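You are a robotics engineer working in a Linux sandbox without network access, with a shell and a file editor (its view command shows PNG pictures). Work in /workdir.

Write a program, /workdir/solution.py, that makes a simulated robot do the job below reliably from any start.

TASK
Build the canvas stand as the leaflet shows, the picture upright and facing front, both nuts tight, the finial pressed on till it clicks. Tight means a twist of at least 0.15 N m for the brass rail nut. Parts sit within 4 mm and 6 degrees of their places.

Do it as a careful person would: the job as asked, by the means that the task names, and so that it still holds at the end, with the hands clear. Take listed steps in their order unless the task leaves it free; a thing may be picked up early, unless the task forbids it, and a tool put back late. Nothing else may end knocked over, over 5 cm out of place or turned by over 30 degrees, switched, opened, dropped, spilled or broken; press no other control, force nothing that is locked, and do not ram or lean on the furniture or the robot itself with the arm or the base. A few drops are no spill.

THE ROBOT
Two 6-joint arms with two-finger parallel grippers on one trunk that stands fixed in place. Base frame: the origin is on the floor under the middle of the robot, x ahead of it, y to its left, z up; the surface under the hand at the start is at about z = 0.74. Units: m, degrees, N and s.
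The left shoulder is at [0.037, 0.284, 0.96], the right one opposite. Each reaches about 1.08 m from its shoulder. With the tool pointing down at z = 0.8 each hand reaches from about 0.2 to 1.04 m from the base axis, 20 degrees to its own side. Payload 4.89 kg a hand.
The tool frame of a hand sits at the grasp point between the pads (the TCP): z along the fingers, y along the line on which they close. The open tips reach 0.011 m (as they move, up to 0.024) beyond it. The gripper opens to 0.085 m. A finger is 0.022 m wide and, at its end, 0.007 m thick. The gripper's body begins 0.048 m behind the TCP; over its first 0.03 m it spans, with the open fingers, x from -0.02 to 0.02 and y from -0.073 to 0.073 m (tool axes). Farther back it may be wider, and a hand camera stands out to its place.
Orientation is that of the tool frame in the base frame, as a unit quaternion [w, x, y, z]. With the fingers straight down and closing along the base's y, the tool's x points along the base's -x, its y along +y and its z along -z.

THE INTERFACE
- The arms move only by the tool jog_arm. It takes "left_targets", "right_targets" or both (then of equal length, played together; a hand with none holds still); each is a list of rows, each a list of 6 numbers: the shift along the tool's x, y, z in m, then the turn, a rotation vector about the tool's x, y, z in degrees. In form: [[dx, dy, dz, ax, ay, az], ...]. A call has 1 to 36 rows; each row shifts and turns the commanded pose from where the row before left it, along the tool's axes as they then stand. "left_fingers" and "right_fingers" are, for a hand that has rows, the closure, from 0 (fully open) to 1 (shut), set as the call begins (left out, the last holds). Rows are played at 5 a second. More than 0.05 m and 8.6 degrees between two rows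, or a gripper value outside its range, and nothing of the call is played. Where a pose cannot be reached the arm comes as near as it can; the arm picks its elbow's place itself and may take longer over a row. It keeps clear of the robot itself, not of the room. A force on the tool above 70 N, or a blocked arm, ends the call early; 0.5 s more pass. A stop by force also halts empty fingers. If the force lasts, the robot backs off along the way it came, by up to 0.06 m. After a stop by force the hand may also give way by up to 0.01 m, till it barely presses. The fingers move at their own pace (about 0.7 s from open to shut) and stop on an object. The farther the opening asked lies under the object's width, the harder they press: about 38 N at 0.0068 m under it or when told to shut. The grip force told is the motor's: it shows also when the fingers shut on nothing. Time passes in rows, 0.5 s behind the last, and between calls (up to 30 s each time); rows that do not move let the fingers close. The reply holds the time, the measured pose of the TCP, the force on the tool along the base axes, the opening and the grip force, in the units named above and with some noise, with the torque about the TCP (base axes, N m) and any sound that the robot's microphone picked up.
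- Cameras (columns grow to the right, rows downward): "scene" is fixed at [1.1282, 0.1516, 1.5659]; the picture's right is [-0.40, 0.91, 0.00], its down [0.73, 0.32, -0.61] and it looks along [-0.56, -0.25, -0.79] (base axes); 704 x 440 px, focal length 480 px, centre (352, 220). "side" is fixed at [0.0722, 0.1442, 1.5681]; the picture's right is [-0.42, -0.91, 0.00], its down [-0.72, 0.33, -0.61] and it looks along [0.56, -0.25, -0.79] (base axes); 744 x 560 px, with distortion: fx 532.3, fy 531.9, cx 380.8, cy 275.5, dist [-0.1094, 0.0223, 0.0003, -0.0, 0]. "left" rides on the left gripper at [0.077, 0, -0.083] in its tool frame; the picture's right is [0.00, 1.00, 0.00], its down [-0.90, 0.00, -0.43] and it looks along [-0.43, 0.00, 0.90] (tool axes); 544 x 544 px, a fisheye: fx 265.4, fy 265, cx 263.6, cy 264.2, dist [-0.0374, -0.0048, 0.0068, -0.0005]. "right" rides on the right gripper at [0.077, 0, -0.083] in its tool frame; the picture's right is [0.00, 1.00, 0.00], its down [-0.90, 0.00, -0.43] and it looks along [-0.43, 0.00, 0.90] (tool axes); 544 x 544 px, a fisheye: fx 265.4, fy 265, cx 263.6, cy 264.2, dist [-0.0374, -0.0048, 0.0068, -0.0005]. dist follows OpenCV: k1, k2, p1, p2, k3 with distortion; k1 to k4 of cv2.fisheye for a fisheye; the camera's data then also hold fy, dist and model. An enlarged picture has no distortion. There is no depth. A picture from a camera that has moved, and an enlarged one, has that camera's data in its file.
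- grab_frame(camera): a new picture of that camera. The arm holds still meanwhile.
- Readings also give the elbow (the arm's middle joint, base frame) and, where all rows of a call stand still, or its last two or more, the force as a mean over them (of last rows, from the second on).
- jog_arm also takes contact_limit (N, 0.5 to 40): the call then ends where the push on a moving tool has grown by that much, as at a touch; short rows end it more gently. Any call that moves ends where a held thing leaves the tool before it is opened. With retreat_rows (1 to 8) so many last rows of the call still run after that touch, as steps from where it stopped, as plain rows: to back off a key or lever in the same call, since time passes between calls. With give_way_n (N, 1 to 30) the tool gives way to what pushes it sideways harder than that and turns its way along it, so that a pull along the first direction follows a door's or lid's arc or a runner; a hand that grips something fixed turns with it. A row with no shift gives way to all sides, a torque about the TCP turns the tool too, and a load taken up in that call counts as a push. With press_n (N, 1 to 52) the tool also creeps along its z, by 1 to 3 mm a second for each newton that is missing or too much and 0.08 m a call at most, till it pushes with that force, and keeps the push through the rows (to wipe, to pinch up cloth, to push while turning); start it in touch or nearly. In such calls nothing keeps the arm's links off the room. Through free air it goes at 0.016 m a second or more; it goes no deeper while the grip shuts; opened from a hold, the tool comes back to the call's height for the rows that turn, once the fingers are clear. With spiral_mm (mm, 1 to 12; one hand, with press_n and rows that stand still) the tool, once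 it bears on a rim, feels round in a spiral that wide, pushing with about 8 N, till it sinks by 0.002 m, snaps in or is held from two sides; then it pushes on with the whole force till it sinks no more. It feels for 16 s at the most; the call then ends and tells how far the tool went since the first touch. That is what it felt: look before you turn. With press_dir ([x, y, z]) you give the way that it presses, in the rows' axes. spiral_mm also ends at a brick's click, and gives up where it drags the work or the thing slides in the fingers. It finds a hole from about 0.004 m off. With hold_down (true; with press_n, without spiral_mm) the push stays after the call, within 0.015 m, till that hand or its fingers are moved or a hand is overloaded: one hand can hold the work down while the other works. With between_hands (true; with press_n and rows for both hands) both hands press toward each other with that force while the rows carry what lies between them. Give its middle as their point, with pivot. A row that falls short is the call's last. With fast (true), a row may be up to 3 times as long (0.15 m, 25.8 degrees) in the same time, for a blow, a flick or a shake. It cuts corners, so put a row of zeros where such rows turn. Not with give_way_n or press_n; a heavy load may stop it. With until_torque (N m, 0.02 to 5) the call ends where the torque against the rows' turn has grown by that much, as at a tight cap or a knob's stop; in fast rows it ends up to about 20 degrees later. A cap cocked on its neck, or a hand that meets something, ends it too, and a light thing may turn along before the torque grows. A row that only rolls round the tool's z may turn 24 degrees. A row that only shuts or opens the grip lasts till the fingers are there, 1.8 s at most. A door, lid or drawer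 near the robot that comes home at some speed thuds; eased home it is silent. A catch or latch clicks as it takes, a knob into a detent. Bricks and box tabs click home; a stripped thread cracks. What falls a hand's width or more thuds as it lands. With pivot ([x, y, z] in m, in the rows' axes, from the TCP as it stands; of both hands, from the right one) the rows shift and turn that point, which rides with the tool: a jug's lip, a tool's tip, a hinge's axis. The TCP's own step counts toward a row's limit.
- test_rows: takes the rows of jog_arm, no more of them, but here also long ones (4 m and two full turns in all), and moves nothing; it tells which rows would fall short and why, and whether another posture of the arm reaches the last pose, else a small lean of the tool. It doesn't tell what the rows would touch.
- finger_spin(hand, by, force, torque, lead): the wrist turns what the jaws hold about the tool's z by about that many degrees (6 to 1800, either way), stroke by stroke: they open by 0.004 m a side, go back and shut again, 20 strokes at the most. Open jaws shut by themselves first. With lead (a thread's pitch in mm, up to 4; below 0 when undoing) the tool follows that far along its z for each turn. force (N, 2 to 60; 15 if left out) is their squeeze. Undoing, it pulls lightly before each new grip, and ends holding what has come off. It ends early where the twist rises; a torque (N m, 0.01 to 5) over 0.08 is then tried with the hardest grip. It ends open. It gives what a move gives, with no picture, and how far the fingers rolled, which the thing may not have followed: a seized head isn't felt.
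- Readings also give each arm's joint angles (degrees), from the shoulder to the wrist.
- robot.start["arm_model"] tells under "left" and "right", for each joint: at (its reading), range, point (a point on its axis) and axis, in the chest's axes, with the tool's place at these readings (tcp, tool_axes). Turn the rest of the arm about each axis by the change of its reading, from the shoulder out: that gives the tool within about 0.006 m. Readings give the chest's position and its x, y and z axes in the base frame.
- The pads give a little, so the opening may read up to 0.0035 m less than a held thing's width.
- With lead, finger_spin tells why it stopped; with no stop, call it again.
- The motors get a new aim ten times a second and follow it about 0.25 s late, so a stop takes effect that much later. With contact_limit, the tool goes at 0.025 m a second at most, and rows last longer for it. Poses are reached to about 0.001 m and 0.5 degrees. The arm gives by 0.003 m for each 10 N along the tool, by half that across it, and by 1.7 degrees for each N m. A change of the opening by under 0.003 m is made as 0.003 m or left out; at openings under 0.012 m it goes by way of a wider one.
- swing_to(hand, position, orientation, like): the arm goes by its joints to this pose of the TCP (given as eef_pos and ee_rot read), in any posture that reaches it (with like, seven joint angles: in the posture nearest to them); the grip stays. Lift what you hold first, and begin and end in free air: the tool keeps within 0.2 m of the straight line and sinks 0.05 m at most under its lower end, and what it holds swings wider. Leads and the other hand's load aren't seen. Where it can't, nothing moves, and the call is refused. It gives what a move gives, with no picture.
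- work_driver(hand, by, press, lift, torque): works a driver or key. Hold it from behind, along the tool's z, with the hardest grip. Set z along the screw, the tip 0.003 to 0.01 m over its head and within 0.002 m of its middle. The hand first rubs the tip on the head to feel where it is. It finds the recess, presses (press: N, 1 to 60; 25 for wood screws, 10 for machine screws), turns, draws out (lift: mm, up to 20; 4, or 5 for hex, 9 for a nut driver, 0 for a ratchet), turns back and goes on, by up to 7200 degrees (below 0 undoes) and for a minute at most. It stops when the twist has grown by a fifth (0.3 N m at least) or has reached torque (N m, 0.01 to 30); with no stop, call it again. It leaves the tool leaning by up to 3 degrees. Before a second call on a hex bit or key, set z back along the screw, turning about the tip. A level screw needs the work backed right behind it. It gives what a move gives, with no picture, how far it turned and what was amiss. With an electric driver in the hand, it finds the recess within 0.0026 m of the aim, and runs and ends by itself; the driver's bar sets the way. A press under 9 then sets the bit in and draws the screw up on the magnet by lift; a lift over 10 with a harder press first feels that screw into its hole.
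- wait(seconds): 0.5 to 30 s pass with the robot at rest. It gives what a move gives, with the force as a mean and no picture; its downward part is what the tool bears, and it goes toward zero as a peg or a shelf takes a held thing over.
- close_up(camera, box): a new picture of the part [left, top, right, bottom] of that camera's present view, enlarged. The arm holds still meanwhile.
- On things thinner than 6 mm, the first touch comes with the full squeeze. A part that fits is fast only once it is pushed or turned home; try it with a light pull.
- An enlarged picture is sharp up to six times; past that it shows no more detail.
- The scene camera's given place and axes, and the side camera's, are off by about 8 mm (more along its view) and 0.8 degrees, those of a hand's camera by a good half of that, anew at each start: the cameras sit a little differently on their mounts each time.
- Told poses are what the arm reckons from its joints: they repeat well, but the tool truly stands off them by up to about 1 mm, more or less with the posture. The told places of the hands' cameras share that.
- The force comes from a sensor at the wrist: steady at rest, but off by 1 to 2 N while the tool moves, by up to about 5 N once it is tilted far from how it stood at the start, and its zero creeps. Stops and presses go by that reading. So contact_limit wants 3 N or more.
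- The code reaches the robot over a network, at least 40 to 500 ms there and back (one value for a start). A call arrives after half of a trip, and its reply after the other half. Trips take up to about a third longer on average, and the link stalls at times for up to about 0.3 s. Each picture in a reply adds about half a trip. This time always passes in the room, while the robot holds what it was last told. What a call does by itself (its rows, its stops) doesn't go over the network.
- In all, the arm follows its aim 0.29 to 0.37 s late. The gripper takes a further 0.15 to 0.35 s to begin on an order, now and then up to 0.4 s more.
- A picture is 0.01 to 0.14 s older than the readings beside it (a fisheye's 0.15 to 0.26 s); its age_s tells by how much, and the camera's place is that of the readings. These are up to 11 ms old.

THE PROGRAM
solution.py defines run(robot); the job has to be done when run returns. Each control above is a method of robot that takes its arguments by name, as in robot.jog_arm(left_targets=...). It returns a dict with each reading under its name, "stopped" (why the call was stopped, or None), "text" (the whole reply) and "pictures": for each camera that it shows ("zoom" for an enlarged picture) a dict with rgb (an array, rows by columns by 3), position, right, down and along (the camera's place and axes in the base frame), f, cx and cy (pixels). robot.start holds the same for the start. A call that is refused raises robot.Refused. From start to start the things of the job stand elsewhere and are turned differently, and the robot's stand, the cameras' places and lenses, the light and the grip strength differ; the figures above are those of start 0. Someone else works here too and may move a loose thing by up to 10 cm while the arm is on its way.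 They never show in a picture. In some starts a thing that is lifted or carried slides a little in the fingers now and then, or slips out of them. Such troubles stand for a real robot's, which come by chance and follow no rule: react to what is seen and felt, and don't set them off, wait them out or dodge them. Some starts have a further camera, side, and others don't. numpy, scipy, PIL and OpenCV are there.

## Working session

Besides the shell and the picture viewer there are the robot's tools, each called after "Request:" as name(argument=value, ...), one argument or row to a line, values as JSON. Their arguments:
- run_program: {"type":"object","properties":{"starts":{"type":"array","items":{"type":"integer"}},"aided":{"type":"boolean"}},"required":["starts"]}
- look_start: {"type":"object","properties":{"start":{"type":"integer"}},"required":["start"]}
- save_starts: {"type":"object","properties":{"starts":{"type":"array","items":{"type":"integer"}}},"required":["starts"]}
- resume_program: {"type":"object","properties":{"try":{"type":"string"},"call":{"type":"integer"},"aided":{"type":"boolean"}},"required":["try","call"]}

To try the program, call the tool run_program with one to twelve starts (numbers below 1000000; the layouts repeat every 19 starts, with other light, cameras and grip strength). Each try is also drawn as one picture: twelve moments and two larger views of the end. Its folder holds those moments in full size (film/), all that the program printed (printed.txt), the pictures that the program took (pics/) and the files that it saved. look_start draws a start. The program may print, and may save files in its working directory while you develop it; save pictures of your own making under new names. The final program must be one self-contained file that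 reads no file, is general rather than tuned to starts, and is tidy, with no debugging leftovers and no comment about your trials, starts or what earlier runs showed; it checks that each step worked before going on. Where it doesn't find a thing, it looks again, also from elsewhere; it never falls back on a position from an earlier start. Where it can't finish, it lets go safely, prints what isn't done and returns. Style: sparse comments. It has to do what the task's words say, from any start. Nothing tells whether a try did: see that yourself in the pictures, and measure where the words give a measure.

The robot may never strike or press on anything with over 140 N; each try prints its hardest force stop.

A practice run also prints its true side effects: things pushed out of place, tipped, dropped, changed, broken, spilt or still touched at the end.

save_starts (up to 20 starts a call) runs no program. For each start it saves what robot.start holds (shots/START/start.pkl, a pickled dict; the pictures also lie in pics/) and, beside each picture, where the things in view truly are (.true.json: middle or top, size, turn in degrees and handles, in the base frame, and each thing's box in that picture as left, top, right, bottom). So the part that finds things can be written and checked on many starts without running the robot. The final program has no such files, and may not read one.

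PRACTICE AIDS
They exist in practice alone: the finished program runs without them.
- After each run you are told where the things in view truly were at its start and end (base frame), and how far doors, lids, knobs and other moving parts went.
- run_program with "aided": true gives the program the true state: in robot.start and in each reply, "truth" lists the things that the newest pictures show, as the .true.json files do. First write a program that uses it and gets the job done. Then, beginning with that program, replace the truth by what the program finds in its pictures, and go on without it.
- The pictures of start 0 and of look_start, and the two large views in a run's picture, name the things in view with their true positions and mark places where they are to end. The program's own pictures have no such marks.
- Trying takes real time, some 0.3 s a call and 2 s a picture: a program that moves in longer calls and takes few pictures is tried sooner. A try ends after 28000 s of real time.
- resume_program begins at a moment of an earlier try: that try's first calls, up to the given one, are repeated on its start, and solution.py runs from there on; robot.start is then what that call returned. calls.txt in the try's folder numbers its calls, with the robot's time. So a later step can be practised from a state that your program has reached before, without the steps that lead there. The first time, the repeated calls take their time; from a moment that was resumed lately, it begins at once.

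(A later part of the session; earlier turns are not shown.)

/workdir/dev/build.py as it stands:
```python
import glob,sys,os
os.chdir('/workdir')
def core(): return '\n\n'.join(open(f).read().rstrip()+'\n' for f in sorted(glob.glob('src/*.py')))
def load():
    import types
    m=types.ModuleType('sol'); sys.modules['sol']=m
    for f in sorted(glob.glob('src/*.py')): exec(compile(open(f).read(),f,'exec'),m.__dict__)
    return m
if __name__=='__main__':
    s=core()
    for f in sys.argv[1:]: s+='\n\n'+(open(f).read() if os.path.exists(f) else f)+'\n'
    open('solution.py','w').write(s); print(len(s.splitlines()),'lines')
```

View /tmp/m.png

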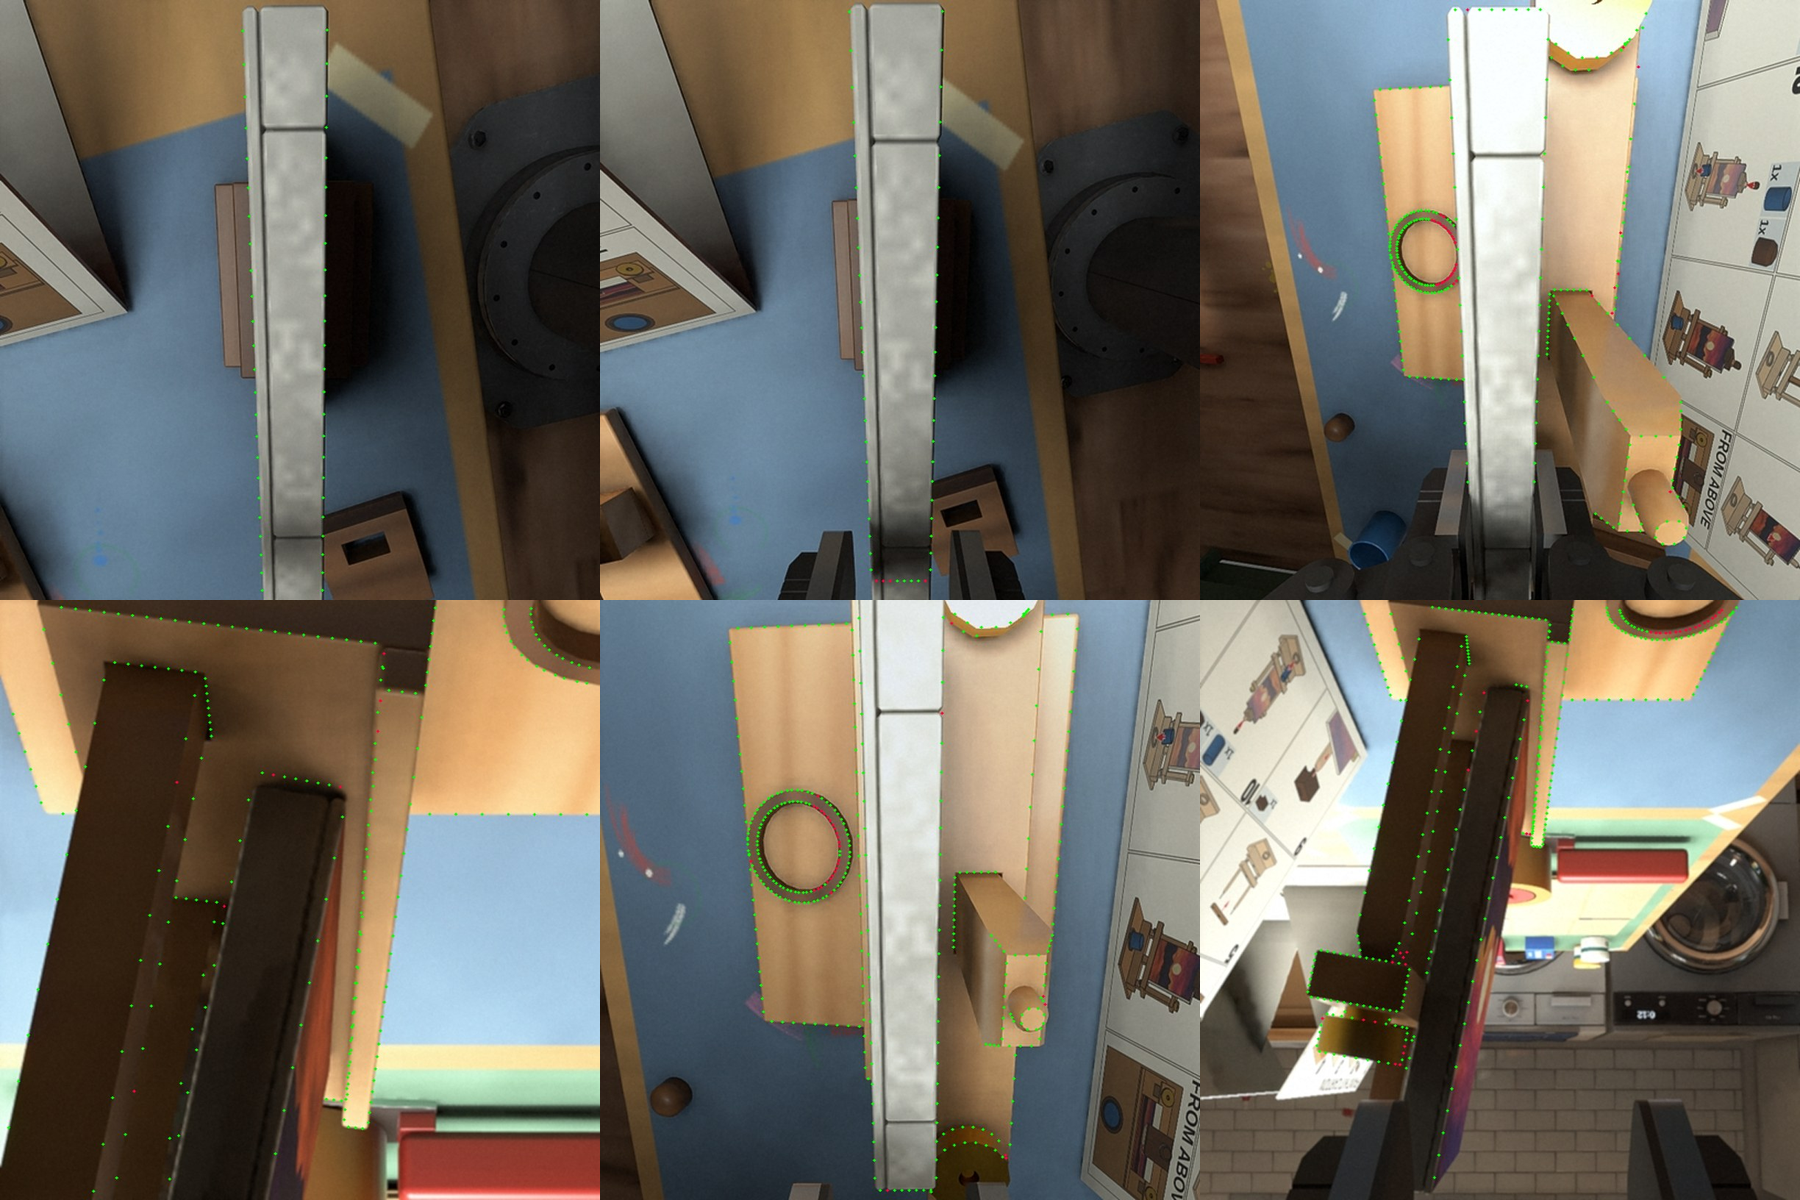

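```bash
cd /workdir; cat src/e_cell.py
```

```text
# The work place: what is known to be where, and how it is found

ROBOT = [box((-150, 180), (-600, 600), (0, 790)), rod((0, 0, 700), (0, 0, 1800), 70),
         box((-900, -260), (-2000, 2000), (0, 3000))]
LOOSE = ('ledge', 'mast', 'rail', 'upright', 'upright', 'clamp', 'pot', 'nut', 'nut', 'finial', 'peg', 'peg', 'canvas')
WORK_AREA = box((170, 1100), (-600, 500), (-1, 1))
SWEEPS = ((Z, 225, 4), (heading(90, 70), 420, 3), (heading(90, 55), 280, 4), (heading(180, 60), 360, 4))


def square(centre, half):
    return box((-half, half), (-half, half), (-1, 1), shift(*centre[:2], 0))


def along(way):
    """The wish to look from that side."""
    return lambda ways, tools: 4 * (1 - ways @ unit(way))


class Cell:
    def __init__(self, robot):
        self.robot = robot
        self.arms = [Arm(self, 'left', 1), Arm(self, 'right', -1)]
        self.table, self.mat = Body(shift(0, 0, 740)), WORK_AREA
        self.things, self.foot, self.leaflet = [], None, None
        self.slack, self.snaps = [3, 3, 3, 0.5, 0.5, 0.5], 0
        self.clutter = [box((330, 1600), (-1200, 1200), (0, 280)), box((200, 1600), (-1200, 1200), (0, 195))]

    def call(self, tool, **arguments):
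        try:
            reply = getattr(self.robot, tool)(**arguments)
        except self.robot.Refused as refusal:
            raise Trouble('the robot refused a call: %s' % refusal)
        self.snaps += 'heard' in reply['text'] and 'snap' in reply['text']
        if tool != 'close_up':
            for arm in self.arms:
                arm.read(reply)
        return reply

    def other(self, arm):
        return self.arms[arm is self.arms[0]]

    def top(self, sink=0):
        return box((-2000, 2000), (-2000, 2000), (-500, -sink), self.table.T)

    def standing(self, *skip):
        return (ROBOT + [s.at(self.table.T) for s in self.clutter]
                + [s for t in self.things if t not in skip for s in t.solids()])

    @contextmanager
    def supposing(self, things):
        kept, self.things = self.things, things
        try:
            yield
        finally:
            self.things = kept

    def without(self, thing):
        return self.supposing([t for t in self.things if t is not thing])

    def obstacles(self, *skip):
        return [self.top()] + self.standing(*skip)

    def hazard(self, points):
        """How bad a fall from each point would be: worse from high up, over the stand, and near the mat's edge."""
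        points = carry(inv(self.table.T), points)
        outside = self.mat.grown([-30, -55, 2000]).distance(points).clip(0)
        over = box((-130, 130), (-70, 200), (0, 2000), self.foot.T).distance(points) < 0
        return (0.3 + points[:, 2].clip(0) / 100) * (1 + over + outside / 15)

    def look(self, *targets):
        """A picture for each pair of an arm and points."""
        tools, views = {arm: Body(arm.T) for arm in self.arms}, []
        for arm, points in targets:
            picture = self.call('close_up', camera=arm.name, box=arm.window(points))['pictures']['zoom']
            views.append(View(arm, picture, tools, arm.solids()[7:-2] + self.other(arm).solids()))
            arm.trim, arm.T = arm.trim @ inv(arm.T) @ tools[arm].T, tools[arm].T
        return views

    def vantage(self, arms, points, ranges, wish, ignore=(), beside=(), aim=14):
        """The arm and the posture from which a camera sees the points best.

        wish prices the directions and tool poses; beside lists postures of the other arm, which else is at rest.
        """
        az, el, roll, far = np.array(list(itertools.product(
            range(0, 360, 20), (10, 22, 35, 50, 65, 78, 89), range(0, 360, 30), ranges))).T
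        ahead = about(2, az) @ about(1, -90 - el)
        ways, cameras = -ahead[:, :, 2], np.tile(SAME, (len(az), 1, 1))
        cameras[:, :3, :3] = ahead @ about(2, roll) @ turn(-aim, 0, 0)[:3, :3]
        cameras[:, :3, 3] = points.mean(0) + far[:, None] * ways
        screens = [s for t in self.things if t not in ignore for s in t.solids()]
        found = []
        for arm in arms:
            tools = cameras @ inv(arm.lens.T)
            q, other = arm.solve(tools), self.other(arm)
            postures = list(beside) or [other.rest]
            cost = wish(ways, tools) + arm.effort(q) + np.abs(q - arm.q).max(1) / 150 + np.abs(far / ranges[0] - 1)
            order = np.argsort(cost)[:min(np.isfinite(cost).sum(), 1200)]
            balls, solids, here = arm.outline(), self.obstacles() + [s for p in postures for s in other.bulk(p)], []
            hiding = screens + other.solids(postures[0])
            for batch in np.array_split(order, len(order) // 60 + 1):
                for i in batch[arm.room(q[batch], balls, solids) > 24]:
                    if not here or cost[i] < min(here)[0]:
                        here.append((cost[i] + 4 * hidden(cameras[i, :3, 3], points, hiding, 1).mean(), i))
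                if here and cost[batch[-1]] >= min(here)[0]:
                    break
            found += [(c, arm, q[i]) for c, i in sorted(here)[:1]]
        if not found:
            raise NoWay('no place to look from')
        return min(found, key=lambda f: f[0])[1:]

    def make_way(self, arm, postures):
        """Sends the other arm to rest if it is near any of the arm's postures."""
        other = self.other(arm)
        if arm.room(postures, arm.outline(), other.bulk()).min() < 20:
            other.travel(other.rest)

    def go(self, arm, q, settle=2):
        """Moves the arm, after sending one or both to rest if there is no way otherwise."""
        for parked in ([], [self.other(arm)], [arm, self.other(arm)]):
            try:
                for idle in parked:
                    idle.travel(idle.rest)
                self.make_way(arm, q)
                return arm.travel(q, settle)
            except NoWay:
                if len(parked) == 2:
                    raise

    def inspect(self, points, ranges, wish=along(Z), arms=None, **options):
        arm, q = self.vantage(arms or [a for a in self.arms if not a.held], points, ranges, wish, **options)
        self.go(arm, q, 3)
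        return self.look((arm, points))[0]

    def locate(self, shape, views, area, known, tumbled=False, pitch=4):
        """The best match for a part in the views, as a thing with its score."""
        spots, solids = grid(area.at(self.table.T), pitch), [s for t in known for s in t.solids()]
        layers = [(spots, [t for t in known if not t.seat and t.shape.name not in ('leaflet', 'canvas')])]
        if tumbled and shape.radius < 45 and any(t.seat for t in known):
            layers.append((spots[self.foot.solids()[0].distance(spots) < 5], [t for t in known if t.seat]))
        for view in views:
            view.prepare(known)
        rated, results = [], []
        for places, things in layers:
            relief = Relief(things, self.table.T[2, 3])
            for rest in shape.rests[:None if tumbled else 1]:
                rated += search(views, shape, rest, places, relief, tumbled, pitch)
        for _, pose in sorted(rated, key=lambda r: -r[0]):
            if clearance(solids, carry(pose, shape.balls[None, :, :3]), shape.balls[:, 3])[0] < -2 * pitch:
                continue
            thing = Thing(shape, inv(self.table.T) @ pose, self.table)
            near = [v for v in views if v.inside(v.project(thing.middle), -shape.radius / 2)]
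            slack = [Knob(v.tools[v.arm], self.slack, start=v.told) for v in near]
            free = propped if thing.perched else lying
            if thing.perched:
                thing.T = spot(near, free(thing), 2)
            reaches = pitch * np.array([1.2, 0.8, 0.5, 0.3, 0.25])
            score = fit(near, [thing], [free(thing)] + slack, known, reaches)[thing]
            if 0.35 < score.share < 0.7 and shape.name in LOOSE:
                score = refit(near, [free(thing, 1.5)] + slack, known)
            if thing.perched:
                thing.settle()
            for knob in slack:
                knob.body.T = knob.start
            results.append((thing, score))
            if len(results) >= 16 or len(results) >= 5 + 3 * tumbled and any(plain(s) for _, s in results):
                break
        return max(results, key=lambda r: r[1].share + 1.5 * min(r[1].worst, 0.4) - 0.04 * r[0].perched,
                   default=(None, Score(0, 0, 0)))

    def find_landmarks(self):
        for x, y in ((620, -60), (500, -250), (750, -200), (500, 200), (800, 200)):
            view = self.inspect(patch(np.array([x, y, 740]), 400), (640, 580, 700), aim=18)
            foot, score = self.locate(SHAPES['foot'], [view], WORK_AREA, [], pitch=6)
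            if score.share < 0.55:
                continue
            view = self.inspect(patch(foot.middle, 620), (640, 580, 700), aim=18)
            leaflet, score = self.locate(SHAPES['leaflet'], [view], square(foot.T[:3, 3], 300), [foot], pitch=8)
            if score.share > 0.45 and score.worst > 0.3 and score.count > 90:
                self.foot, self.leaflet, self.things = foot, leaflet, [foot, leaflet]
                self.clutter[0] = box((-230, 300), (110, 350), (0, 270), leaflet.T)
                return view
        raise Trouble('the foot and the leaflet were not found')

    def calibrate(self):
        """Finds how the hand cameras sit, and the table's height, from views of the foot."""
        foot, views, knobs = self.foot, [], []
        points = foot.corners
        for arm in self.arms:
            before = []
            for height in (1, 1, 0.7, 0.7, 0.7):
                def wish(ways, tools):
                    alike = [np.exp(((tools[:, :3, :3] * T[:3, :3]).sum((1, 2)) - 3) / 1.2) for T in before]
                    return 6 * np.abs(ways[:, 2] - height) + 4 * sum(alike)

                view = self.inspect(points, (330, 400, 470), wish, [arm], ignore=[foot])
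                before.append(arm.T)
                knob = Knob(view.tools[arm], [6, 6, 6, 0.5, 0.5, 0.5])
                view.prepare([])
                seen = foot.parent.pose @ spot([view], Knob(foot, [8, 8, 0, 0, 0, 0.7]))
                view.tools[arm].T = foot.pose @ inv(seen) @ view.tools[arm].T
                if fit([view], [foot], [knob], self.things, (6, 4, 3, 2, 1.3, 1))[foot].share > 0.5:
                    views.append(view)
                    knobs.append(knob)
            if sum(v.arm is arm for v in views) < 3:
                raise Trouble('the %s camera could not be calibrated' % arm.name)
        self.slack = np.array([0.5, 0.5, 0.5, 0.06, 0.06, 0.06])
        for knob in knobs:
            knob.sigma = self.slack
        knobs += [Knob(arm.lens, [4, 4, 4, 0.5, 0.5, 0.5]) for arm in self.arms]
        knobs += [Knob(self.table, [0, 0, 3, 0, 0, 0]), lying(foot, 10, 0, 0)]
        fit(views, [foot], knobs, self.things, (2, 2, 1.5, 1, 1, 0.9))

    def find_mat(self, view):
        """The stretch before the leaflet that shows enough of the mat's blue."""
        T, xs, ys = self.leaflet.T, np.arange(-600, 601, 5), np.arange(-96, -600, -5)
        gain = view.sample(view.blue(), carry(self.table.T @ T, np.stack(np.meshgrid(xs, ys, [0]), -1)[:, :, 0])) - 0.25
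        depth = gain[:, np.abs(xs) < 300].sum(1).cumsum().argmax()
        x0, x1 = (5 * s * gain[:depth, len(xs) // 2::s].sum(0).cumsum().argmax() for s in (-1, 1))
        self.mat = box((x0, x1), (ys[depth], ys[0]), (-1, 1), T)

    def loose(self):
        return [t for t in self.things if t.shape.name in LOOSE and t.parent is self.table]

    def missing(self):
        names = list(LOOSE)
        for thing in self.things:
            if thing.shape.name in names:
                names.remove(thing.shape.name)
        return names

    def confirm(self, thing, views, tumbled):
        """Locates a find anew, with a near look from another side."""
        ways = np.array([unit(v.camera[:3, 3] - thing.middle) for v in views])
        points = np.r_[thing.corners, ball(thing.middle, 35)]
        ranges = 140 + thing.shape.radius * np.array([1.5, 2.2, 3])

        def wish(new, _):
            return 3 * (new @ ways.T).max(1) + 4 * np.abs(new[:, 2] - 0.7)

        with self.supposing(self.things + [thing]), suppress(NoWay):
            views = views + [self.inspect(points, ranges, wish, ignore=[thing])]
        return self.locate(thing.shape, views, square(thing.middle, 24), self.things, tumbled)

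    def gather(self, views, area, tumbled=False):
        """Adds the missing parts that the views show."""
        failed = set()
        for name in self.missing():
            if name in failed:
                continue
            thing, score = self.locate(SHAPES[name], views, area, self.things, tumbled)
            whole = thing and any(v.inside(v.project(thing.corners)).all() for v in views)
            if score.share > 0.42 and (tumbled or not whole or not plain(score)):
                thing, score = self.confirm(thing, views, tumbled)
            if plain(score):
                self.things.append(thing)
                if name == 'canvas' and not any(t.shape.name == 'block' for t in self.things):
                    self.things.append(Thing(SHAPES['block'], thing.T @ shift(0, 0, -8), self.table))
            else:
                failed.add(name)

    def sweep(self, tumbled=False, earlier=()):
        """Looks over the whole mat for the missing parts: from above, more widely, and then from the sides."""
        area = self.mat.grown([70, 70, 0])
        for way, half, count in SWEEPS:
            if self.missing():
                centres = carry(self.table.T @ area.T, np.linspace(-X, X, count) * (area.half[0] - 170))
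                views = [self.inspect(patch(c, half), (470, 420, 530), along(way), aim=18) for c in centres]
                self.gather(views, area, tumbled or way is not Z)
                if earlier:
                    self.gather(earlier, area)

    def survey(self):
        for arm in self.arms:
            arm.nudge(max(1130 - arm.T[2, 3], 0) * Z, 45)
        overview = self.find_landmarks()
        self.calibrate()
        fit([overview], [self.leaflet], [lying(self.leaflet)], self.things, (12, 8, 5, 3, 2))
        self.find_mat(overview)
        self.sweep(earlier=[overview])
        if self.missing():
            raise Trouble('no %s was found' % self.missing()[0])
        self.fence()

    def fence(self):
        """Off the mat there may be other work: low near it, and tall farther out."""
        T, reach = self.mat.T, self.mat.half + [60, 30, 0]
        parts = [carry(inv(self.table.T @ T), t.corners) for t in self.things if t.shape.name in LOOSE]
        points = np.concatenate([[reach, -reach]] + [p + s * np.array([45, 25, 0]) for p in parts for s in (1, -1)])
        (x0, _, _), (x1, y, _) = points.min(0), points.max(0)
        wide = (-900, 900)
        self.clutter[1:] = [box((x0 - 600, x0), wide, (0, 70), T), box((x1, x1 + 600), wide, (0, 70), T),
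                            box(wide, (y, y + 900), (0, 110), T), box((x0 - 900, x0 - 130), wide, (0, 270), T)]
```

```bash
cd /workdir; cat dev/hooks.py; cat dev/off.py; grep -n "close_up" runs/027_start1013/calls.txt | sed -n '150,162p' | cut -c1-200
```

```text
# ---- dev hooks (not in the final program)
import pickle as _pk, time as _tm, os as _os, traceback as _tb
np.set_printoptions(precision=1, suppress=True, linewidth=220)
_LOG = open('log.txt', 'w') if not globals().get('OFFLINE') else None
_S = dict(clock=0, nv=0, nf=0, ncall=0, cell=None, t0=_tm.time())
def log(*a):
    t = '%6.1f c%d ' % (_S['clock'], _S['ncall']) + ' '.join(str(x) for x in a)
    if _LOG: _LOG.write(t + '\n'); _LOG.flush()
    else: __import__("builtins").print(t)
def tname(b):
    return b.shape.name if hasattr(b, 'shape') else getattr(b, 'name', 'lens' if isinstance(b.parent, Arm) else 'tool')
def dump_state(c):
    def ref(p): return ('arm', p.name) if isinstance(p, Arm) else ('table',) if p is c.table else ('thing', c.things.index(p))
    return dict(slack=c.slack, fisheye=[{k: v for k, v in a.fisheye.items() if k != 'rgb'} for a in c.arms], table=c.table.T, mat=tuple(c.mat), clutter=[tuple(s) for s in c.clutter],
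                things=[dict(name=t.shape.name, T=t.T, parent=ref(t.parent), up=t.up, level=t.level, seat=t.seat and 1 + c.seats.index(t.seat)) for t in c.things],
                arms=[dict(T=a.T, q=a.q, width=a.width, lens=a.lens.T, trim=a.trim, grasp=a.grasp and tuple(a.grasp)) for a in c.arms])
def load_state(c, d, arms=True):
    c.table.T = d['table']; c.mat = Solid(*d['mat']); c.clutter = [Solid(*s) for s in d['clutter']]
    c.things = [Thing(SHAPES[t['name']], t['T'], c.table) for t in d['things']]
    c.leaflet = c.things[1] if c.things else None; c.foot = c.things[0] if c.things else None; c.slack = d.get('slack', c.slack); c.seats = leaflet_steps(c.foot) if c.foot else []
    for a, e in zip(c.arms, d['arms']):
        a.lens.T = e['lens']; a.grasp = e['grasp'] and Grip(*e['grasp']); a.held = None
        if arms: a.T, a.q, a.width, a.trim = e['T'], e['q'], e['width'], e['trim']
    for t, e in zip(c.things, d['things']):
        p = e['parent']; t.up, t.level = e['up'], e['level']
        if p[0] == 'arm': t.parent = c.arms[p[1] == 'right']; t.parent.held = t
        if p[0] == 'thing': t.parent = c.things[p[1]]
        if e['seat']:
            t.seat = c.seats[e['seat'] - 1]; t.seat.part = t
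def overlay(view, things, around, reach=0.9):
    im = cv2.resize(view.raw, None, fx=1.5, fy=1.5, interpolation=cv2.INTER_CUBIC)
    for t in things:
        e = view.visible(t, around)
        if len(e) < 1: continue
        m = view.match(t.chain(view.tools)[-1][1], e, reach)
        for uv, g in zip(view.project(m.points), m.good):
            cv2.circle(im, tuple(int(((x + .5) * 1.5 - .5) * 8) for x in uv), 11, (0, 255, 0) if g else (255, 0, 60), -1, 16, 3)
    return im
def save_jpg(name, im): cv2.imwrite(name, im[..., ::-1], [1, 88])
_vi = View.__init__
def _vinit(self, arm, picture, tools, hands):
    _vi(self, arm, picture, tools, hands); self.raw = np.ascontiguousarray(picture['rgb']); self.id = _S['nv']; _S['nv'] += 1; _S['ncall'] += 1
    if _LOG:
        d = {k: v for k, v in picture.items() if k != 'rgb'}; d['png'] = cv2.imencode('.png', self.raw)[1]
        _pk.dump(dict(picture=d, arm=arm.name, state=dump_state(arm.cell)), open('v%03d.pkl' % self.id, 'wb'))
        log('view', self.id, arm.name, 'f', self.f, 'eye', self.camera[:3, 3], 'faint %.1f' % self.faint, 'cam-tcp', offset(arm.T, self.told)[:3])
View.__init__ = _vinit
_fit = fit; _quiet = [0]
def fit(views, things, knobs, around, *a, **k):
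    t0 = _tm.process_time(); before = [kn.body.T for kn in knobs]; r = _fit(views, things, knobs, around, *a, **k)
    if not _quiet[0]:
        log('fit', _S['nf'], 'views', [v.id for v in views], ' '.join('%s(%.2f %.2f %d)' % (tname(t), *r[t]) for t in things), '%.1fs' % (_tm.process_time() - t0))
        log('      ', ' '.join('%s%s' % (tname(kn.body), np.array2string(kn.value(), precision=2, floatmode='fixed', sign='+').replace(' ', ',')) for kn in knobs))
        if _LOG:
            for v in views: save_jpg('f%03d_%03d.jpg' % (_S['nf'], v.id), overlay(v, things, around))
        _S['nf'] += 1
    return r
_loc = Cell.locate
def _locate(self, shape, views, area, known, *a, **k):
    t0 = _tm.process_time(); _quiet[0] += 1
    try: t, s = _loc(self, shape, views, area, known, *a, **k)
    finally: _quiet[0] -= 1
    log('locate', shape.name, [v.id for v in views], '(%.2f %.2f %d)' % tuple(s), t and t.middle, t and t.pose[:3, 0].round(2).tolist(), t and t.up, '%.1fs' % (_tm.process_time() - t0))
    return t, s
Cell.locate = _locate
_call = Cell.call
def _ccall(self, tool, **k):
    _S['cell'] = self; r = _call(self, tool, **k)
    if tool == 'close_up':
        if 'heard' in r['text']: log('   close_up', r['text'][-200:])
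        return r
    _S['clock'] = r['clock']; _S['ncall'] += 1
    h = k.get('hand') or ('left' if 'left_targets' in k else 'right'); a = self.arms[h == 'right']
    rows = np.array(k.get(h + '_targets', [[0] * 6])); extra = {x: y for x, y in k.items() if 'targets' not in x}
    tail = [l for l in r['text'].split('\n') if not l.startswith(('left_', 'right_', 'chest', 'clock')) and 'joints allow a turn' not in l]
    log('  ', tool, h[0], len(rows), 'd', rows[:, :3].sum(0) * 1000, extra or '', '->', a.T[:3, 3], 'F', a.force, 'M', r[h + '_wrist_torque'], 'w %.1f/%.0f' % (a.width, a.squeeze),
        ' '.join(tail).replace('the force on the tool changed by as much as was asked; the commanded pose now lies on the row\'s line, as far along as the tool got', 'TOUCH'))
    return r
Cell.call = _ccall
def wrap(cls, name, show=lambda self, r, *a, **k: ''):
    f = getattr(cls, name)
    def g(self, *a, **k):
        t0 = _tm.process_time()
        try: r = f(self, *a, **k)
        except Trouble as e:
            log('!!', name, type(e).__name__, e); raise
        log(name, show(self, r, *a, **k), '%.1fs' % (_tm.process_time() - t0)); return r
    setattr(cls, name, g)
wrap(Cell, 'vantage', lambda s, r, *a, **k: '%s %s' % (r[0].name, r[1].round()))
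wrap(Arm, 'route', lambda s, r, *a, **k: '%s %d legs' % (s.name, len(r)))
wrap(Cell, 'find_mat', lambda s, r, *a, **k: '%s %s' % (s.mat.T[:3, 3], s.mat.half))

def _mv(s, mv, *a, **k):
    P = mv.part.pose @ mv.spin @ mv.grip.T
    return '%s %s cost %.1f w %.0f at %s z %s cam %s skew %d stop %s' % (mv.part.shape.name, mv.arm.name, mv.cost, mv.grip.width, mv.grip.T[:3, 3], P[:3, 2], P[:3, 0], mv.skew, mv.stop is not None and (carry(mv.stop, mv.part.shape.middle), mv.stop[2, :3], mv.stroke and mv.stroke[2:]))
wrap(Planner, 'plan', _mv)
def _rel(s, r, arm, seat, *a, **k):
    return '%s seat->part ' % (r,) + np.array2string(offset(seat.pose, arm.held.pose), precision=2) + ' slid %s foot %s' % (offset(arm.grasp.T, inv(arm.held.T)), s.foot.T[:3, 3])
wrap(Job, 'measure', _rel)
wrap(Job, 'find_on_seat', lambda s, r, seat, part, *a: '%s %s seat->part %s holds %s' % (part.shape.name, r, np.array2string(offset(seat.pose, part.pose), precision=2), seat.holds(part, 3)))
wrap(Job, 'regrip', _mv)
wrap(Job, 'review', lambda s, r: str([x.shape.name for x in r]) + ''.join('\n   %-8s seat %s foot %s' % (x.shape.name, offset(x.pose, x.part.pose), offset(s.foot.pose @ x.nominal, x.part.pose)) for x in s.seats))
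for _n in ('grasp', 'set_down', 'thread', 'sight', 'refind', 'find_stand', 'unload', 'approach', 'orient', 'recover', 'drag', 'rake'): wrap(Job, _n)
for _n in ('screw', 'click'): wrap(Job, _n, lambda s, r, *a: str(r))
wrap(Arm, 'travel', lambda s, r, *a, **k: s.name)
_refit = refit
def refit(views, knobs, around, *a):
    t0 = _tm.process_time(); _quiet[0] += 1; t = knobs[0].body; before = t.T
    try: r = _refit(views, knobs, around, *a)
    finally: _quiet[0] -= 1
    log('refit', _S['nf'], 'views', [v.id for v in views], '%s(%.2f %.2f %d)' % (tname(t), *r), 'by', offset(before @ knobs[0].pivot, t.T @ knobs[0].pivot), '%.1fs' % (_tm.process_time() - t0))
    if _LOG and (not sure(r) or len(knobs) == 1):
        for v in views: save_jpg('f%03d_%03d.jpg' % (_S['nf'], v.id), overlay(v, [t], around))
    _S['nf'] += 1
    return r
_step = Job.step
def _jstep(self, seat):
    k = self.seats.index(seat)
    if seat.part: return
    if k >= globals().get('UPTO', 99): raise Trouble('dev stop')
    if k == 0: mark(self, 0)
    _step(self, seat); mark(self, k + 1)
Job.step = _jstep
_build = Job.build
def _jbuild(self):
    try: _build(self)
    except Trouble: raise
    except Exception: log(_tb.format_exc()); _print('EXC', _tb.format_exc()[-300:]); raise
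Job.build = _jbuild
_print = print
def print(*a):
    log('PRINT', *a); _print('[%d c%d]' % (_S['clock'], _S['ncall']), *a)
def mark(c, name):
    _pk.dump(dict(dump_state(c), call=_S['ncall']), open('state_%s.pkl' % name, 'wb')); log('== MARK', name, 'call', _S['ncall'])
def resumed(robot, blob):
    import base64, types
    d = _pk.loads(base64.b64decode(blob)); _S['ncall'] = d['call']
    start = dict(robot.start); start['pictures'] = {n: dict(f, rgb=np.zeros((544, 544, 3), np.uint8)) for n, f in zip(('left', 'right'), d['fisheye'])}
    class R:
        def __getattr__(s, n): return start if n == 'start' else getattr(robot, n)
    c = Job(R()); load_state(c, d); return c

_pic = picture
def picture(view, canvas):
    r = _pic(view, canvas); log('picture', view.id, r); return r

_run = run
def run(robot):
    global Job
    try:
        if 'BLOB' in globals():
            c = resumed(robot, BLOB); c.survey = lambda: None
            globals()['leaflet_steps'] = lambda foot: c.seats
            Job = lambda robot: c
        _run(robot)
    except Exception as e:
        log(_tb.format_exc()); _print('EXC', repr(e))
    _print(_S['clock'], 'calls', _S['ncall'], 'cpu %.0f wall %.0f' % (_tm.process_time(), _tm.time() - _S['t0']))
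"""offline helpers: m = module with hooks; mock robot"""
import sys,pickle,os,numpy as np,cv2,time; sys.tracebacklimit=6
sys.path.insert(0,'/workdir/dev')
import build,truth
m=build.load(); m.OFFLINE=True
exec(compile(open('/workdir/dev/hooks.py').read(),'dev/hooks.py','exec'),m.__dict__)
for f in ('hooks2',):
    if os.path.exists(f'/workdir/dev/{f}.py'): exec(compile(open(f'/workdir/dev/{f}.py').read(),f,'exec'),m.__dict__)
from scipy.spatial.transform import Rotation as Rot
class Mock:
    def __init__(s,k=0): s.start=truth.start(k); s.r=dict(s.start); s.r.update(stopped=None,text='',clock=0); s.rows=0
    def jog_arm(s,**k):
        for a in s.cell.arms:
            if a.name+'_targets' not in k: continue
            T=a.T@m.inv(a.trim); rows=k[a.name+'_targets']; assert 1<=len(rows)<=36
            for r in rows:
                r=np.array(r,float); assert m.norm(r[:3])<=.05 and m.norm(r[3:])<=8.6,r
                T=T@m.twist(r*np.repeat([1000,1],3))
            q=a.solve(T)[0]
            if np.isfinite(q).all(): s.r[a.name+'_joint angles']=np.insert(q,2,0)
            s.r[a.name+'_eef_pos']=T[:3,3]/1000; s.r[a.name+'_ee_rot']=np.roll(Rot.from_matrix(T[:3,:3]).as_quat(),1)
            s.r['clock']+=len(rows)*.2+.8
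            if a.name+'_fingers' in k: s.r[a.name+'_gripper_width']=.0855*(1-k[a.name+'_fingers'])
        return s.r
def cell(k=0):
    r=Mock(k); c=getattr(m,'Job',m.Cell)(r); r.cell=c; return c
def view(c,run,i,state=True,tools=None):
    d=pickle.load(open(f'/workdir/runs/{run}/v{i:03d}.pkl','rb')); p=dict(d['picture']); p['rgb']=cv2.imdecode(p['png'],1)
    if state: m.load_state(c,d['state'])
    else:
        for a,e in zip(c.arms,d['state']['arms']): a.T,a.q,a.width=e['T'],e['q'],e['width']
    a=c.arms[d['arm']=='right']
    v=m.View(a,p,tools or {x:m.Body(x.T) for x in c.arms},a.solids()[7:-2]+c.other(a).solids()); v.id=i; return v
def from_truth(c,k):
    c.things=[]; L=truth.load(k); out=[]
    foot=[t for t in L if t['name']=='easel foot'][0]
    L.sort(key=lambda t:(t is not foot,t['name']!='leaflet',abs(t['centre'][1]-foot['centre'][1])))
    nl=0
    for t in L:
        n=t['name'].split()[-1]; s=m.SHAPES[n]; x,y=np.array(t['centre'][:2])*1000
        if n=='leaflet':
            nl+=1
            if nl>1: continue
        T=m.shift(x,y,0)@m.turn(0,0,t['yaw'])
        if n in('upright','mast'): T=T@m.shift(0,0,s.corners[:,1].max())@m.turn(-90,0,0)@m.shift(*-s.middle)
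        else: T=T@s.rests[0]
        c.things.append(m.Thing(s,T,c.table))
    c.foot=c.things[0]; c.leaflet=c.things[1]; lf=c.things[1].T
    fx,fy=c.foot.T[:2,3]
    c.mat=m.box((-360,360),(-175,175),(-1,1),m.shift(fx,fy+50,0)@m.turn(0,0,180))
    return c
def show(ims,out='/tmp/o.png',cols=3,scale=1,labels=None):
    from sheet import sheet; from PIL import Image
    sheet([Image.fromarray(i) for i in ims],out,cols,scale,labels)
413:413 1171.0 s close_up
417:417 1183.2 s close_up
419:419 1186.1 s close_up
427:427 1210.9 s close_up
428:428 1211.1 s close_up
430:430 1213.8 s close_up
431:431 1213.9 s close_up
433:433 1216.0 s close_up
434:434 1216.1 s close_up
438:438 1221.6 s close_up
439:439 1221.7 s close_up
442:442 1225.6 s close_up
443:443 1225.7 s close_up
```

```bash
cd /workdir; cat src/c_arm.py
```

```text
# The arms: kinematics, clearance, routes and moves

DOWN = np.diag([-1.0, 1, -1])
MOUNT = frame((76.8, 0, -83), heading(180, 64.5), -heading(0, 25.5))
JOINT_RANGE = np.array([[-55, 72], [-70, 105], [10, 158], [-58, 265], [12, 168], [-170, 170]])
JOINT_LEVER = np.array([12, 12, 8, 5, 5, 3])
LINK_RADII = np.array([62, 58, 62, 48, 42, 42, 42])


class Arm(Body):
    def __init__(self, cell, name, side):
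        super().__init__(SAME)
        self.cell, self.name, self.side = cell, name, side
        self.lens = Body(MOUNT, self)
        self.fisheye = cell.robot.start['pictures'][name]
        self.held, self.grasp, self.source, self.trim, self.bumps = None, None, None, SAME, []
        self.base = np.array([60.0, 420 * side, 960])
        self.read(cell.robot.start)
        self.rest, self.trail = np.array([-35.0, 0, 75, 75, 90, 0]), [self.q]

    def read(self, reply):
        w, x, y, z = reply[self.name + '_ee_rot']
        self.T = shift(*np.multiply(reply[self.name + '_eef_pos'], 1000))
        self.T[:3, :3] = Rotation.from_quat([x, y, z, w]).as_matrix()
        self.T = self.T @ self.trim
        self.q = np.delete(reply[self.name + '_joint angles'], 2)
        self.width = reply[self.name + '_gripper_width'] * 1000
        self.squeeze = reply[self.name + '_grasp_force']
        self.force = np.array(reply[self.name + '_ft_force'])

    def posture(self, q):
        """The tool poses and the ends of the links for rows of joint angles."""
        q, s = np.atleast_2d(q), self.side
        pan = about(2, -s * q[:, 0])
        out = s * pan[:, :, 1]
        elbow = self.base + 425 * (pan @ about(1, q[:, 1]))[:, :, 2]
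        wrist = elbow + 392 * (pan @ about(1, q[:, 1] + q[:, 2]))[:, :, 2]
        F = pan @ about(1, q[:, 1] + q[:, 2] - q[:, 3])
        knuckle = wrist - 134 * out
        hand = knuckle + 100 * F[:, :, 0]
        T = np.tile(SAME, (len(q), 1, 1))
        T[:, :3, :3] = F @ about(0, s * (q[:, 4] - 90)) @ about(2, s * q[:, 5]) @ DOWN
        z = T[:, :3, 2]
        T[:, :3, 3] = hand + 242 * z
        links = [(self.base - 165 * out, self.base + out), (self.base - 138 * out, elbow - 138 * out),
                 (elbow - 165 * out, elbow + 15 * out), (elbow, wrist), (wrist + 25 * out, knuckle),
                 (knuckle - 25 * F[:, :, 0], hand), (hand - 30 * z, hand + 40 * z)]
        return T, np.moveaxis(np.array(links), 2, 0)

    def solve(self, T):
        """Rows of joint angles for tool poses, NaN where there are none."""
        T, s = np.reshape(T, (-1, 4, 4)), self.side
        hand = T[:, :3, 3] - 242 * T[:, :3, 2] - self.base
        with np.errstate(invalid='ignore'):
            pan = np.degrees(np.arctan2(hand[:, 1], hand[:, 0]) + np.arcsin(s * 134 / norm(hand[:, :2], axis=1)))
            back = about(2, -pan)
            R, hand = back @ T[:, :3, :3] @ DOWN, (back @ hand[:, :, None])[:, :, 0]
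            pitch = np.arctan2(R[:, 0, 2], R[:, 2, 2])
            x, z = hand[:, 0] - 100 * np.cos(pitch), hand[:, 2] + 100 * np.sin(pitch)
            bend = np.arccos((x ** 2 + z ** 2 - 425 ** 2 - 392 ** 2) / (2 * 425 * 392))
            lean = np.arctan2(x, z) - np.arctan2(392 * np.sin(bend), 425 + 392 * np.cos(bend))
            q = np.c_[-s * pan, np.degrees(np.c_[lean, bend, lean + bend - pitch,
                                                 np.pi / 2 - s * np.arcsin(np.clip(R[:, 1, 2], -1, 1)),
                                                 s * np.arctan2(R[:, 1, 0], R[:, 1, 1])])]
            q[:, 3] = (q[:, 3] + 77) % 360 - 77
            q[~((q >= JOINT_RANGE[:, 0]) & (q <= JOINT_RANGE[:, 1])).all(1)] = np.nan
        return q

    def solids(self, q=None, width=None):
        T, links = self.posture(self.q if q is None else q)
        rods = [rod(a - 0.7 * r * unit(b - a), b + 0.7 * r * unit(b - a), r) for (a, b), r in zip(links[0], LINK_RADII)]
        return rods + [s.at(self.T if q is None else T[0]) for s in gripper(self.width if width is None else width)]

    def bulk(self, q=None):
        """What the other arm has to keep out of."""
        load = self.held.solids(self.posture(self.q if q is None else q)[0][0] @ self.held.T) if self.held else []
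        return [s.grown(22) for s in self.solids(q) + load]

    def outline(self):
        """Balls that fill the hand and what it holds."""
        balls = gripper_balls(round(self.width))
        if self.held:
            load = self.held.shape.balls
            return np.r_[balls, np.c_[carry(self.held.T, load[:, :3]), load[:, 3]]]
        return balls

    def room(self, q, balls, solids):
        """The gap to the solids, less a reserve for the links; far below zero for rows without a posture."""
        q = np.atleast_2d(q)
        gaps, ok = np.full(len(q), -99.0), np.isfinite(q).all(1)
        if not ok.any():
            return gaps
        T, links = self.posture(q[ok])
        hand = balls[:, :3] @ T[:, :3, :3].transpose(0, 2, 1) + T[:, None, :3, 3]
        spots = [(k, t) for k, n in enumerate((0, 10, 5, 12, 6, 5, 4)) for t in np.linspace(0.2 * (k == 1), 1, n)]
        k, t = np.array(spots).T
        k = k.astype(int)
        arm = links[:, k, 0] + t[:, None] * (links[:, k, 1] - links[:, k, 0])
        gap = clearance(solids, np.concatenate([hand, arm], 1), np.r_[balls[:, 3], LINK_RADII[k] + 10])
        for k in range(4):
            a, d = links[:, k, :1], links[:, k, 1:] - links[:, k, :1]
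            rel = hand[:, ::3] - a
            rel -= d * np.clip((rel * d).sum(2, keepdims=True) / (d * d).sum(2, keepdims=True), 0, 1)
            gap = np.minimum(gap, (norm(rel, axis=2) - balls[::3, 3]).min(1) - LINK_RADII[k] - 30)
        gaps[ok] = np.min([gap] + [norm((q[ok] - bump) * JOINT_LEVER, axis=1) - 50 for bump in self.bumps], 0)
        return gaps

    def effort(self, q):
        """Grows near the ends of the joints' ranges."""
        spare = np.minimum(q - JOINT_RANGE[:, 0], JOINT_RANGE[:, 1] - q)
        return (np.maximum(1 - spare / 18, 0) ** 2).sum(-1)

    def load_at(self, q):
        """Where the middle of the held part is for rows of joint angles."""
        return self.posture(q)[0][:, :3] @ np.r_[carry(self.held.T, self.held.shape.middle), 1]

    def low_postures(self, ends, rng, count=150):
        """Postures between the ends that have the held part just over the table."""
        places, turns = (np.interp(rng.uniform(-0.4, 1.4, (count, 1)), (0, 1), (0, 1)) for _ in range(2))
        first, last = self.load_at(ends)
        middles = rng.normal(first + places * (last - first), 60)
        middles[:, 2] = self.cell.table.T[2, 3] + rng.uniform(50, 150 + self.held.shape.radius, count)
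        q = ends[0] + turns * (ends[1] - ends[0])
        return self.solve(moved(self.posture(q)[0], middles - self.load_at(q)))

    def route(self, goal):
        """Straight legs through the joints' space, as roomy as they can be had. A part is carried low over the mat."""
        balls, solids = self.outline(), self.cell.obstacles(self.held) + self.cell.other(self).bulk()
        ends = np.array([self.q, goal])
        slack = self.room(ends, balls, solids)

        def free(q):
            away = norm((q[:, None] - ends) * JOINT_LEVER, axis=2)
            return self.room(q, balls, solids) >= np.minimum((slack - 2 + 0.08 * away).min(1), margin)

        def between(a, b):
            return np.linspace(a, b, 2 + int(norm((b - a) * JOINT_LEVER) / 12))

        lifted = self.solve([backed(moved(T, up * Z), back) for T in self.posture(ends)[0]
                             for up in (0, 50, 130, 250) for back in (0, 60, 150) if up or back])
        rng = np.random.default_rng(0)
        for count, margin in ((0, 20), (30, 20), (30, 12), (150, 12), (150, 7)):
            mix = rng.dirichlet((0.6, 0.6, 0.6), count) @ np.r_[ends, [self.rest]]
            jitter = twist(rng.normal(0, (70, 70, 70, 18, 18, 30), (count, 6)))
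            near = self.solve(moved(self.posture(ends)[0][:, None] @ jitter, 60 * Z))
            nodes = np.r_[lifted, self.trail[-10:], [self.rest], near, np.clip(rng.normal(mix, 18), *JOINT_RANGE.T)]
            nodes = np.r_[nodes, self.low_postures(ends, rng)] if self.held else nodes
            nodes = np.r_[ends, nodes[free(nodes)]]
            p = self.posture(nodes)[0][:, :3, 3]
            steps = np.abs(nodes[:, None] - nodes)
            cost = np.maximum(norm(p[:, None] - p, axis=2) / 42, steps.max(2) / 8) + steps.sum(2) / 60 + 1.5
            if self.held:
                passed = [nodes[:, None] + t * (nodes - nodes[:, None]) for t in (0.03, 0.35, 0.65, 0.97)]
                cost *= sum(self.cell.hazard(self.load_at(q.reshape(-1, 6))).reshape(cost.shape) for q in passed)
            proven = set()
            for _ in range(60 + 2 * count):
                before = shortest_path(cost, indices=1, return_predecessors=True)[1]
                if before[0] < 0:
                    break
                path = [0]
                while path[-1] != 1:
                    path.append(before[path[-1]])
                for i, j in zip(path, path[1:]):
                    if (i, j) not in proven and not free(between(nodes[i], nodes[j])).all():
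                        cost[i, j] = cost[j, i] = 0
                        break
                    proven.add((i, j))
                else:
                    return [between(nodes[i], nodes[j]) for i, j in zip(path, path[1:])]
        raise NoWay('no free way for the %s arm' % self.name)

    def call(self, tool, **arguments):
        reply = self.cell.call(tool, **arguments)
        if self.held and reply['stopped'] and 'contact_limit' not in arguments:
            self.cell.call('wait', seconds=0.5)
        if self.held and (self.width < self.grasp.width - 4.5 or self.squeeze < 4):
            self.held.put(self.held.pose, self.cell.table)
            self.held = None
            raise Slipped('the part left the fingers')
        return reply

    def play(self, poses, **options):
        """Goes through the poses, a row each, and tells whether it was stopped."""
        rows = [(offset(a, b) * np.repeat([0.001, 1], 3)).tolist() for a, b in zip([self.T] + poses, poses)]
        return any(self.call('jog_arm', **{self.name + '_targets': rows[i:i + 36]}, **options)['stopped']
                   for i in range(0, len(rows), 36))

    def line(self, goal, step=25, settle=0, **options):
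        v = offset(self.T, goal)
        count = int(np.ceil(max(norm(v[:3]) / step, norm(v[3:]) / min(7, step / 2), 1)))
        return self.play([self.T @ twist(v * k / count) for k in range(1, count + 1)] + [goal] * settle, **options)

    def nudge(self, v, step=25, **options):
        return self.line(moved(self.T, v), step, **options)

    def travel(self, q, settle=2):
        if not np.isfinite(q).all():
            raise Trouble('a place is beyond the %s arm' % self.name)
        for _ in range(2):
            if np.abs(self.q - q).max() < 1:
                return
            poses = [self.T]
            for leg in self.route(q):
                fine = self.posture(np.linspace(leg[0], leg[-1], 2 * len(leg)))[0]
                for T, ahead in zip(fine, fine[1:]):
                    v = offset(poses[-1], ahead)
                    if norm(v[:3]) > 46 or norm(v[3:]) > 8.3:
                        poses.append(T)
                poses += [fine[-1]] * 2
                self.trail.append(leg[0])
            if self.play(poses[1:] + poses[-1:] * (settle - 1)) or norm(self.force) > 17:
                self.bumps.append(self.q)
                reached = np.argmin([norm(offset(self.T, T)) for T in poses])
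                for T in poses[:reached][:-6:-1]:
                    self.line(T)
                raise Trouble('the %s arm met something on its way' % self.name)
        if np.abs(self.q - q).max() > 3:
            raise Trouble('the %s arm did not get where it was sent' % self.name)

    def window(self, points):
        """The box of the fisheye picture whose enlargement shows the points."""
        p = carry(inv(self.lens.pose), points)
        xy = np.clip(p[:, :2] / np.maximum(p[:, 2:], 0.3 * norm(p[:, :2], axis=1, keepdims=True)), -1.4, 1.4)
        half = np.clip(np.ptp(xy, axis=0).max() / 2, 0.18, 1.1)
        middle = np.clip((xy.min(0) + xy.max(0)) / 2, half - 1.4, 1.4 - half)
        corners, c = middle + half * np.array([[[-1, -1], [-1, 1], [1, -1], [1, 1]]]), self.fisheye
        K = np.array([[c['f'], 0, c['cx']], [0, c['fy'], c['cy']], [0, 0, 1]])
        u, v = cv2.fisheye.distortPoints(corners, K, np.array(c['dist'], float))[0].T
        edges = u[:2].max(), v[::2].max(), u[2:].min(), v[1::2].min()
        return [int(np.clip(e, 0, size)) for e, size in zip(edges, 2 * c['rgb'].shape[1::-1])]

    def fingers(self, width):
        closure = float(np.clip(1 - width / 85.5, 0, 1))
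        self.call('jog_arm', **{self.name + '_targets': [[0] * 6], self.name + '_fingers': closure})
```

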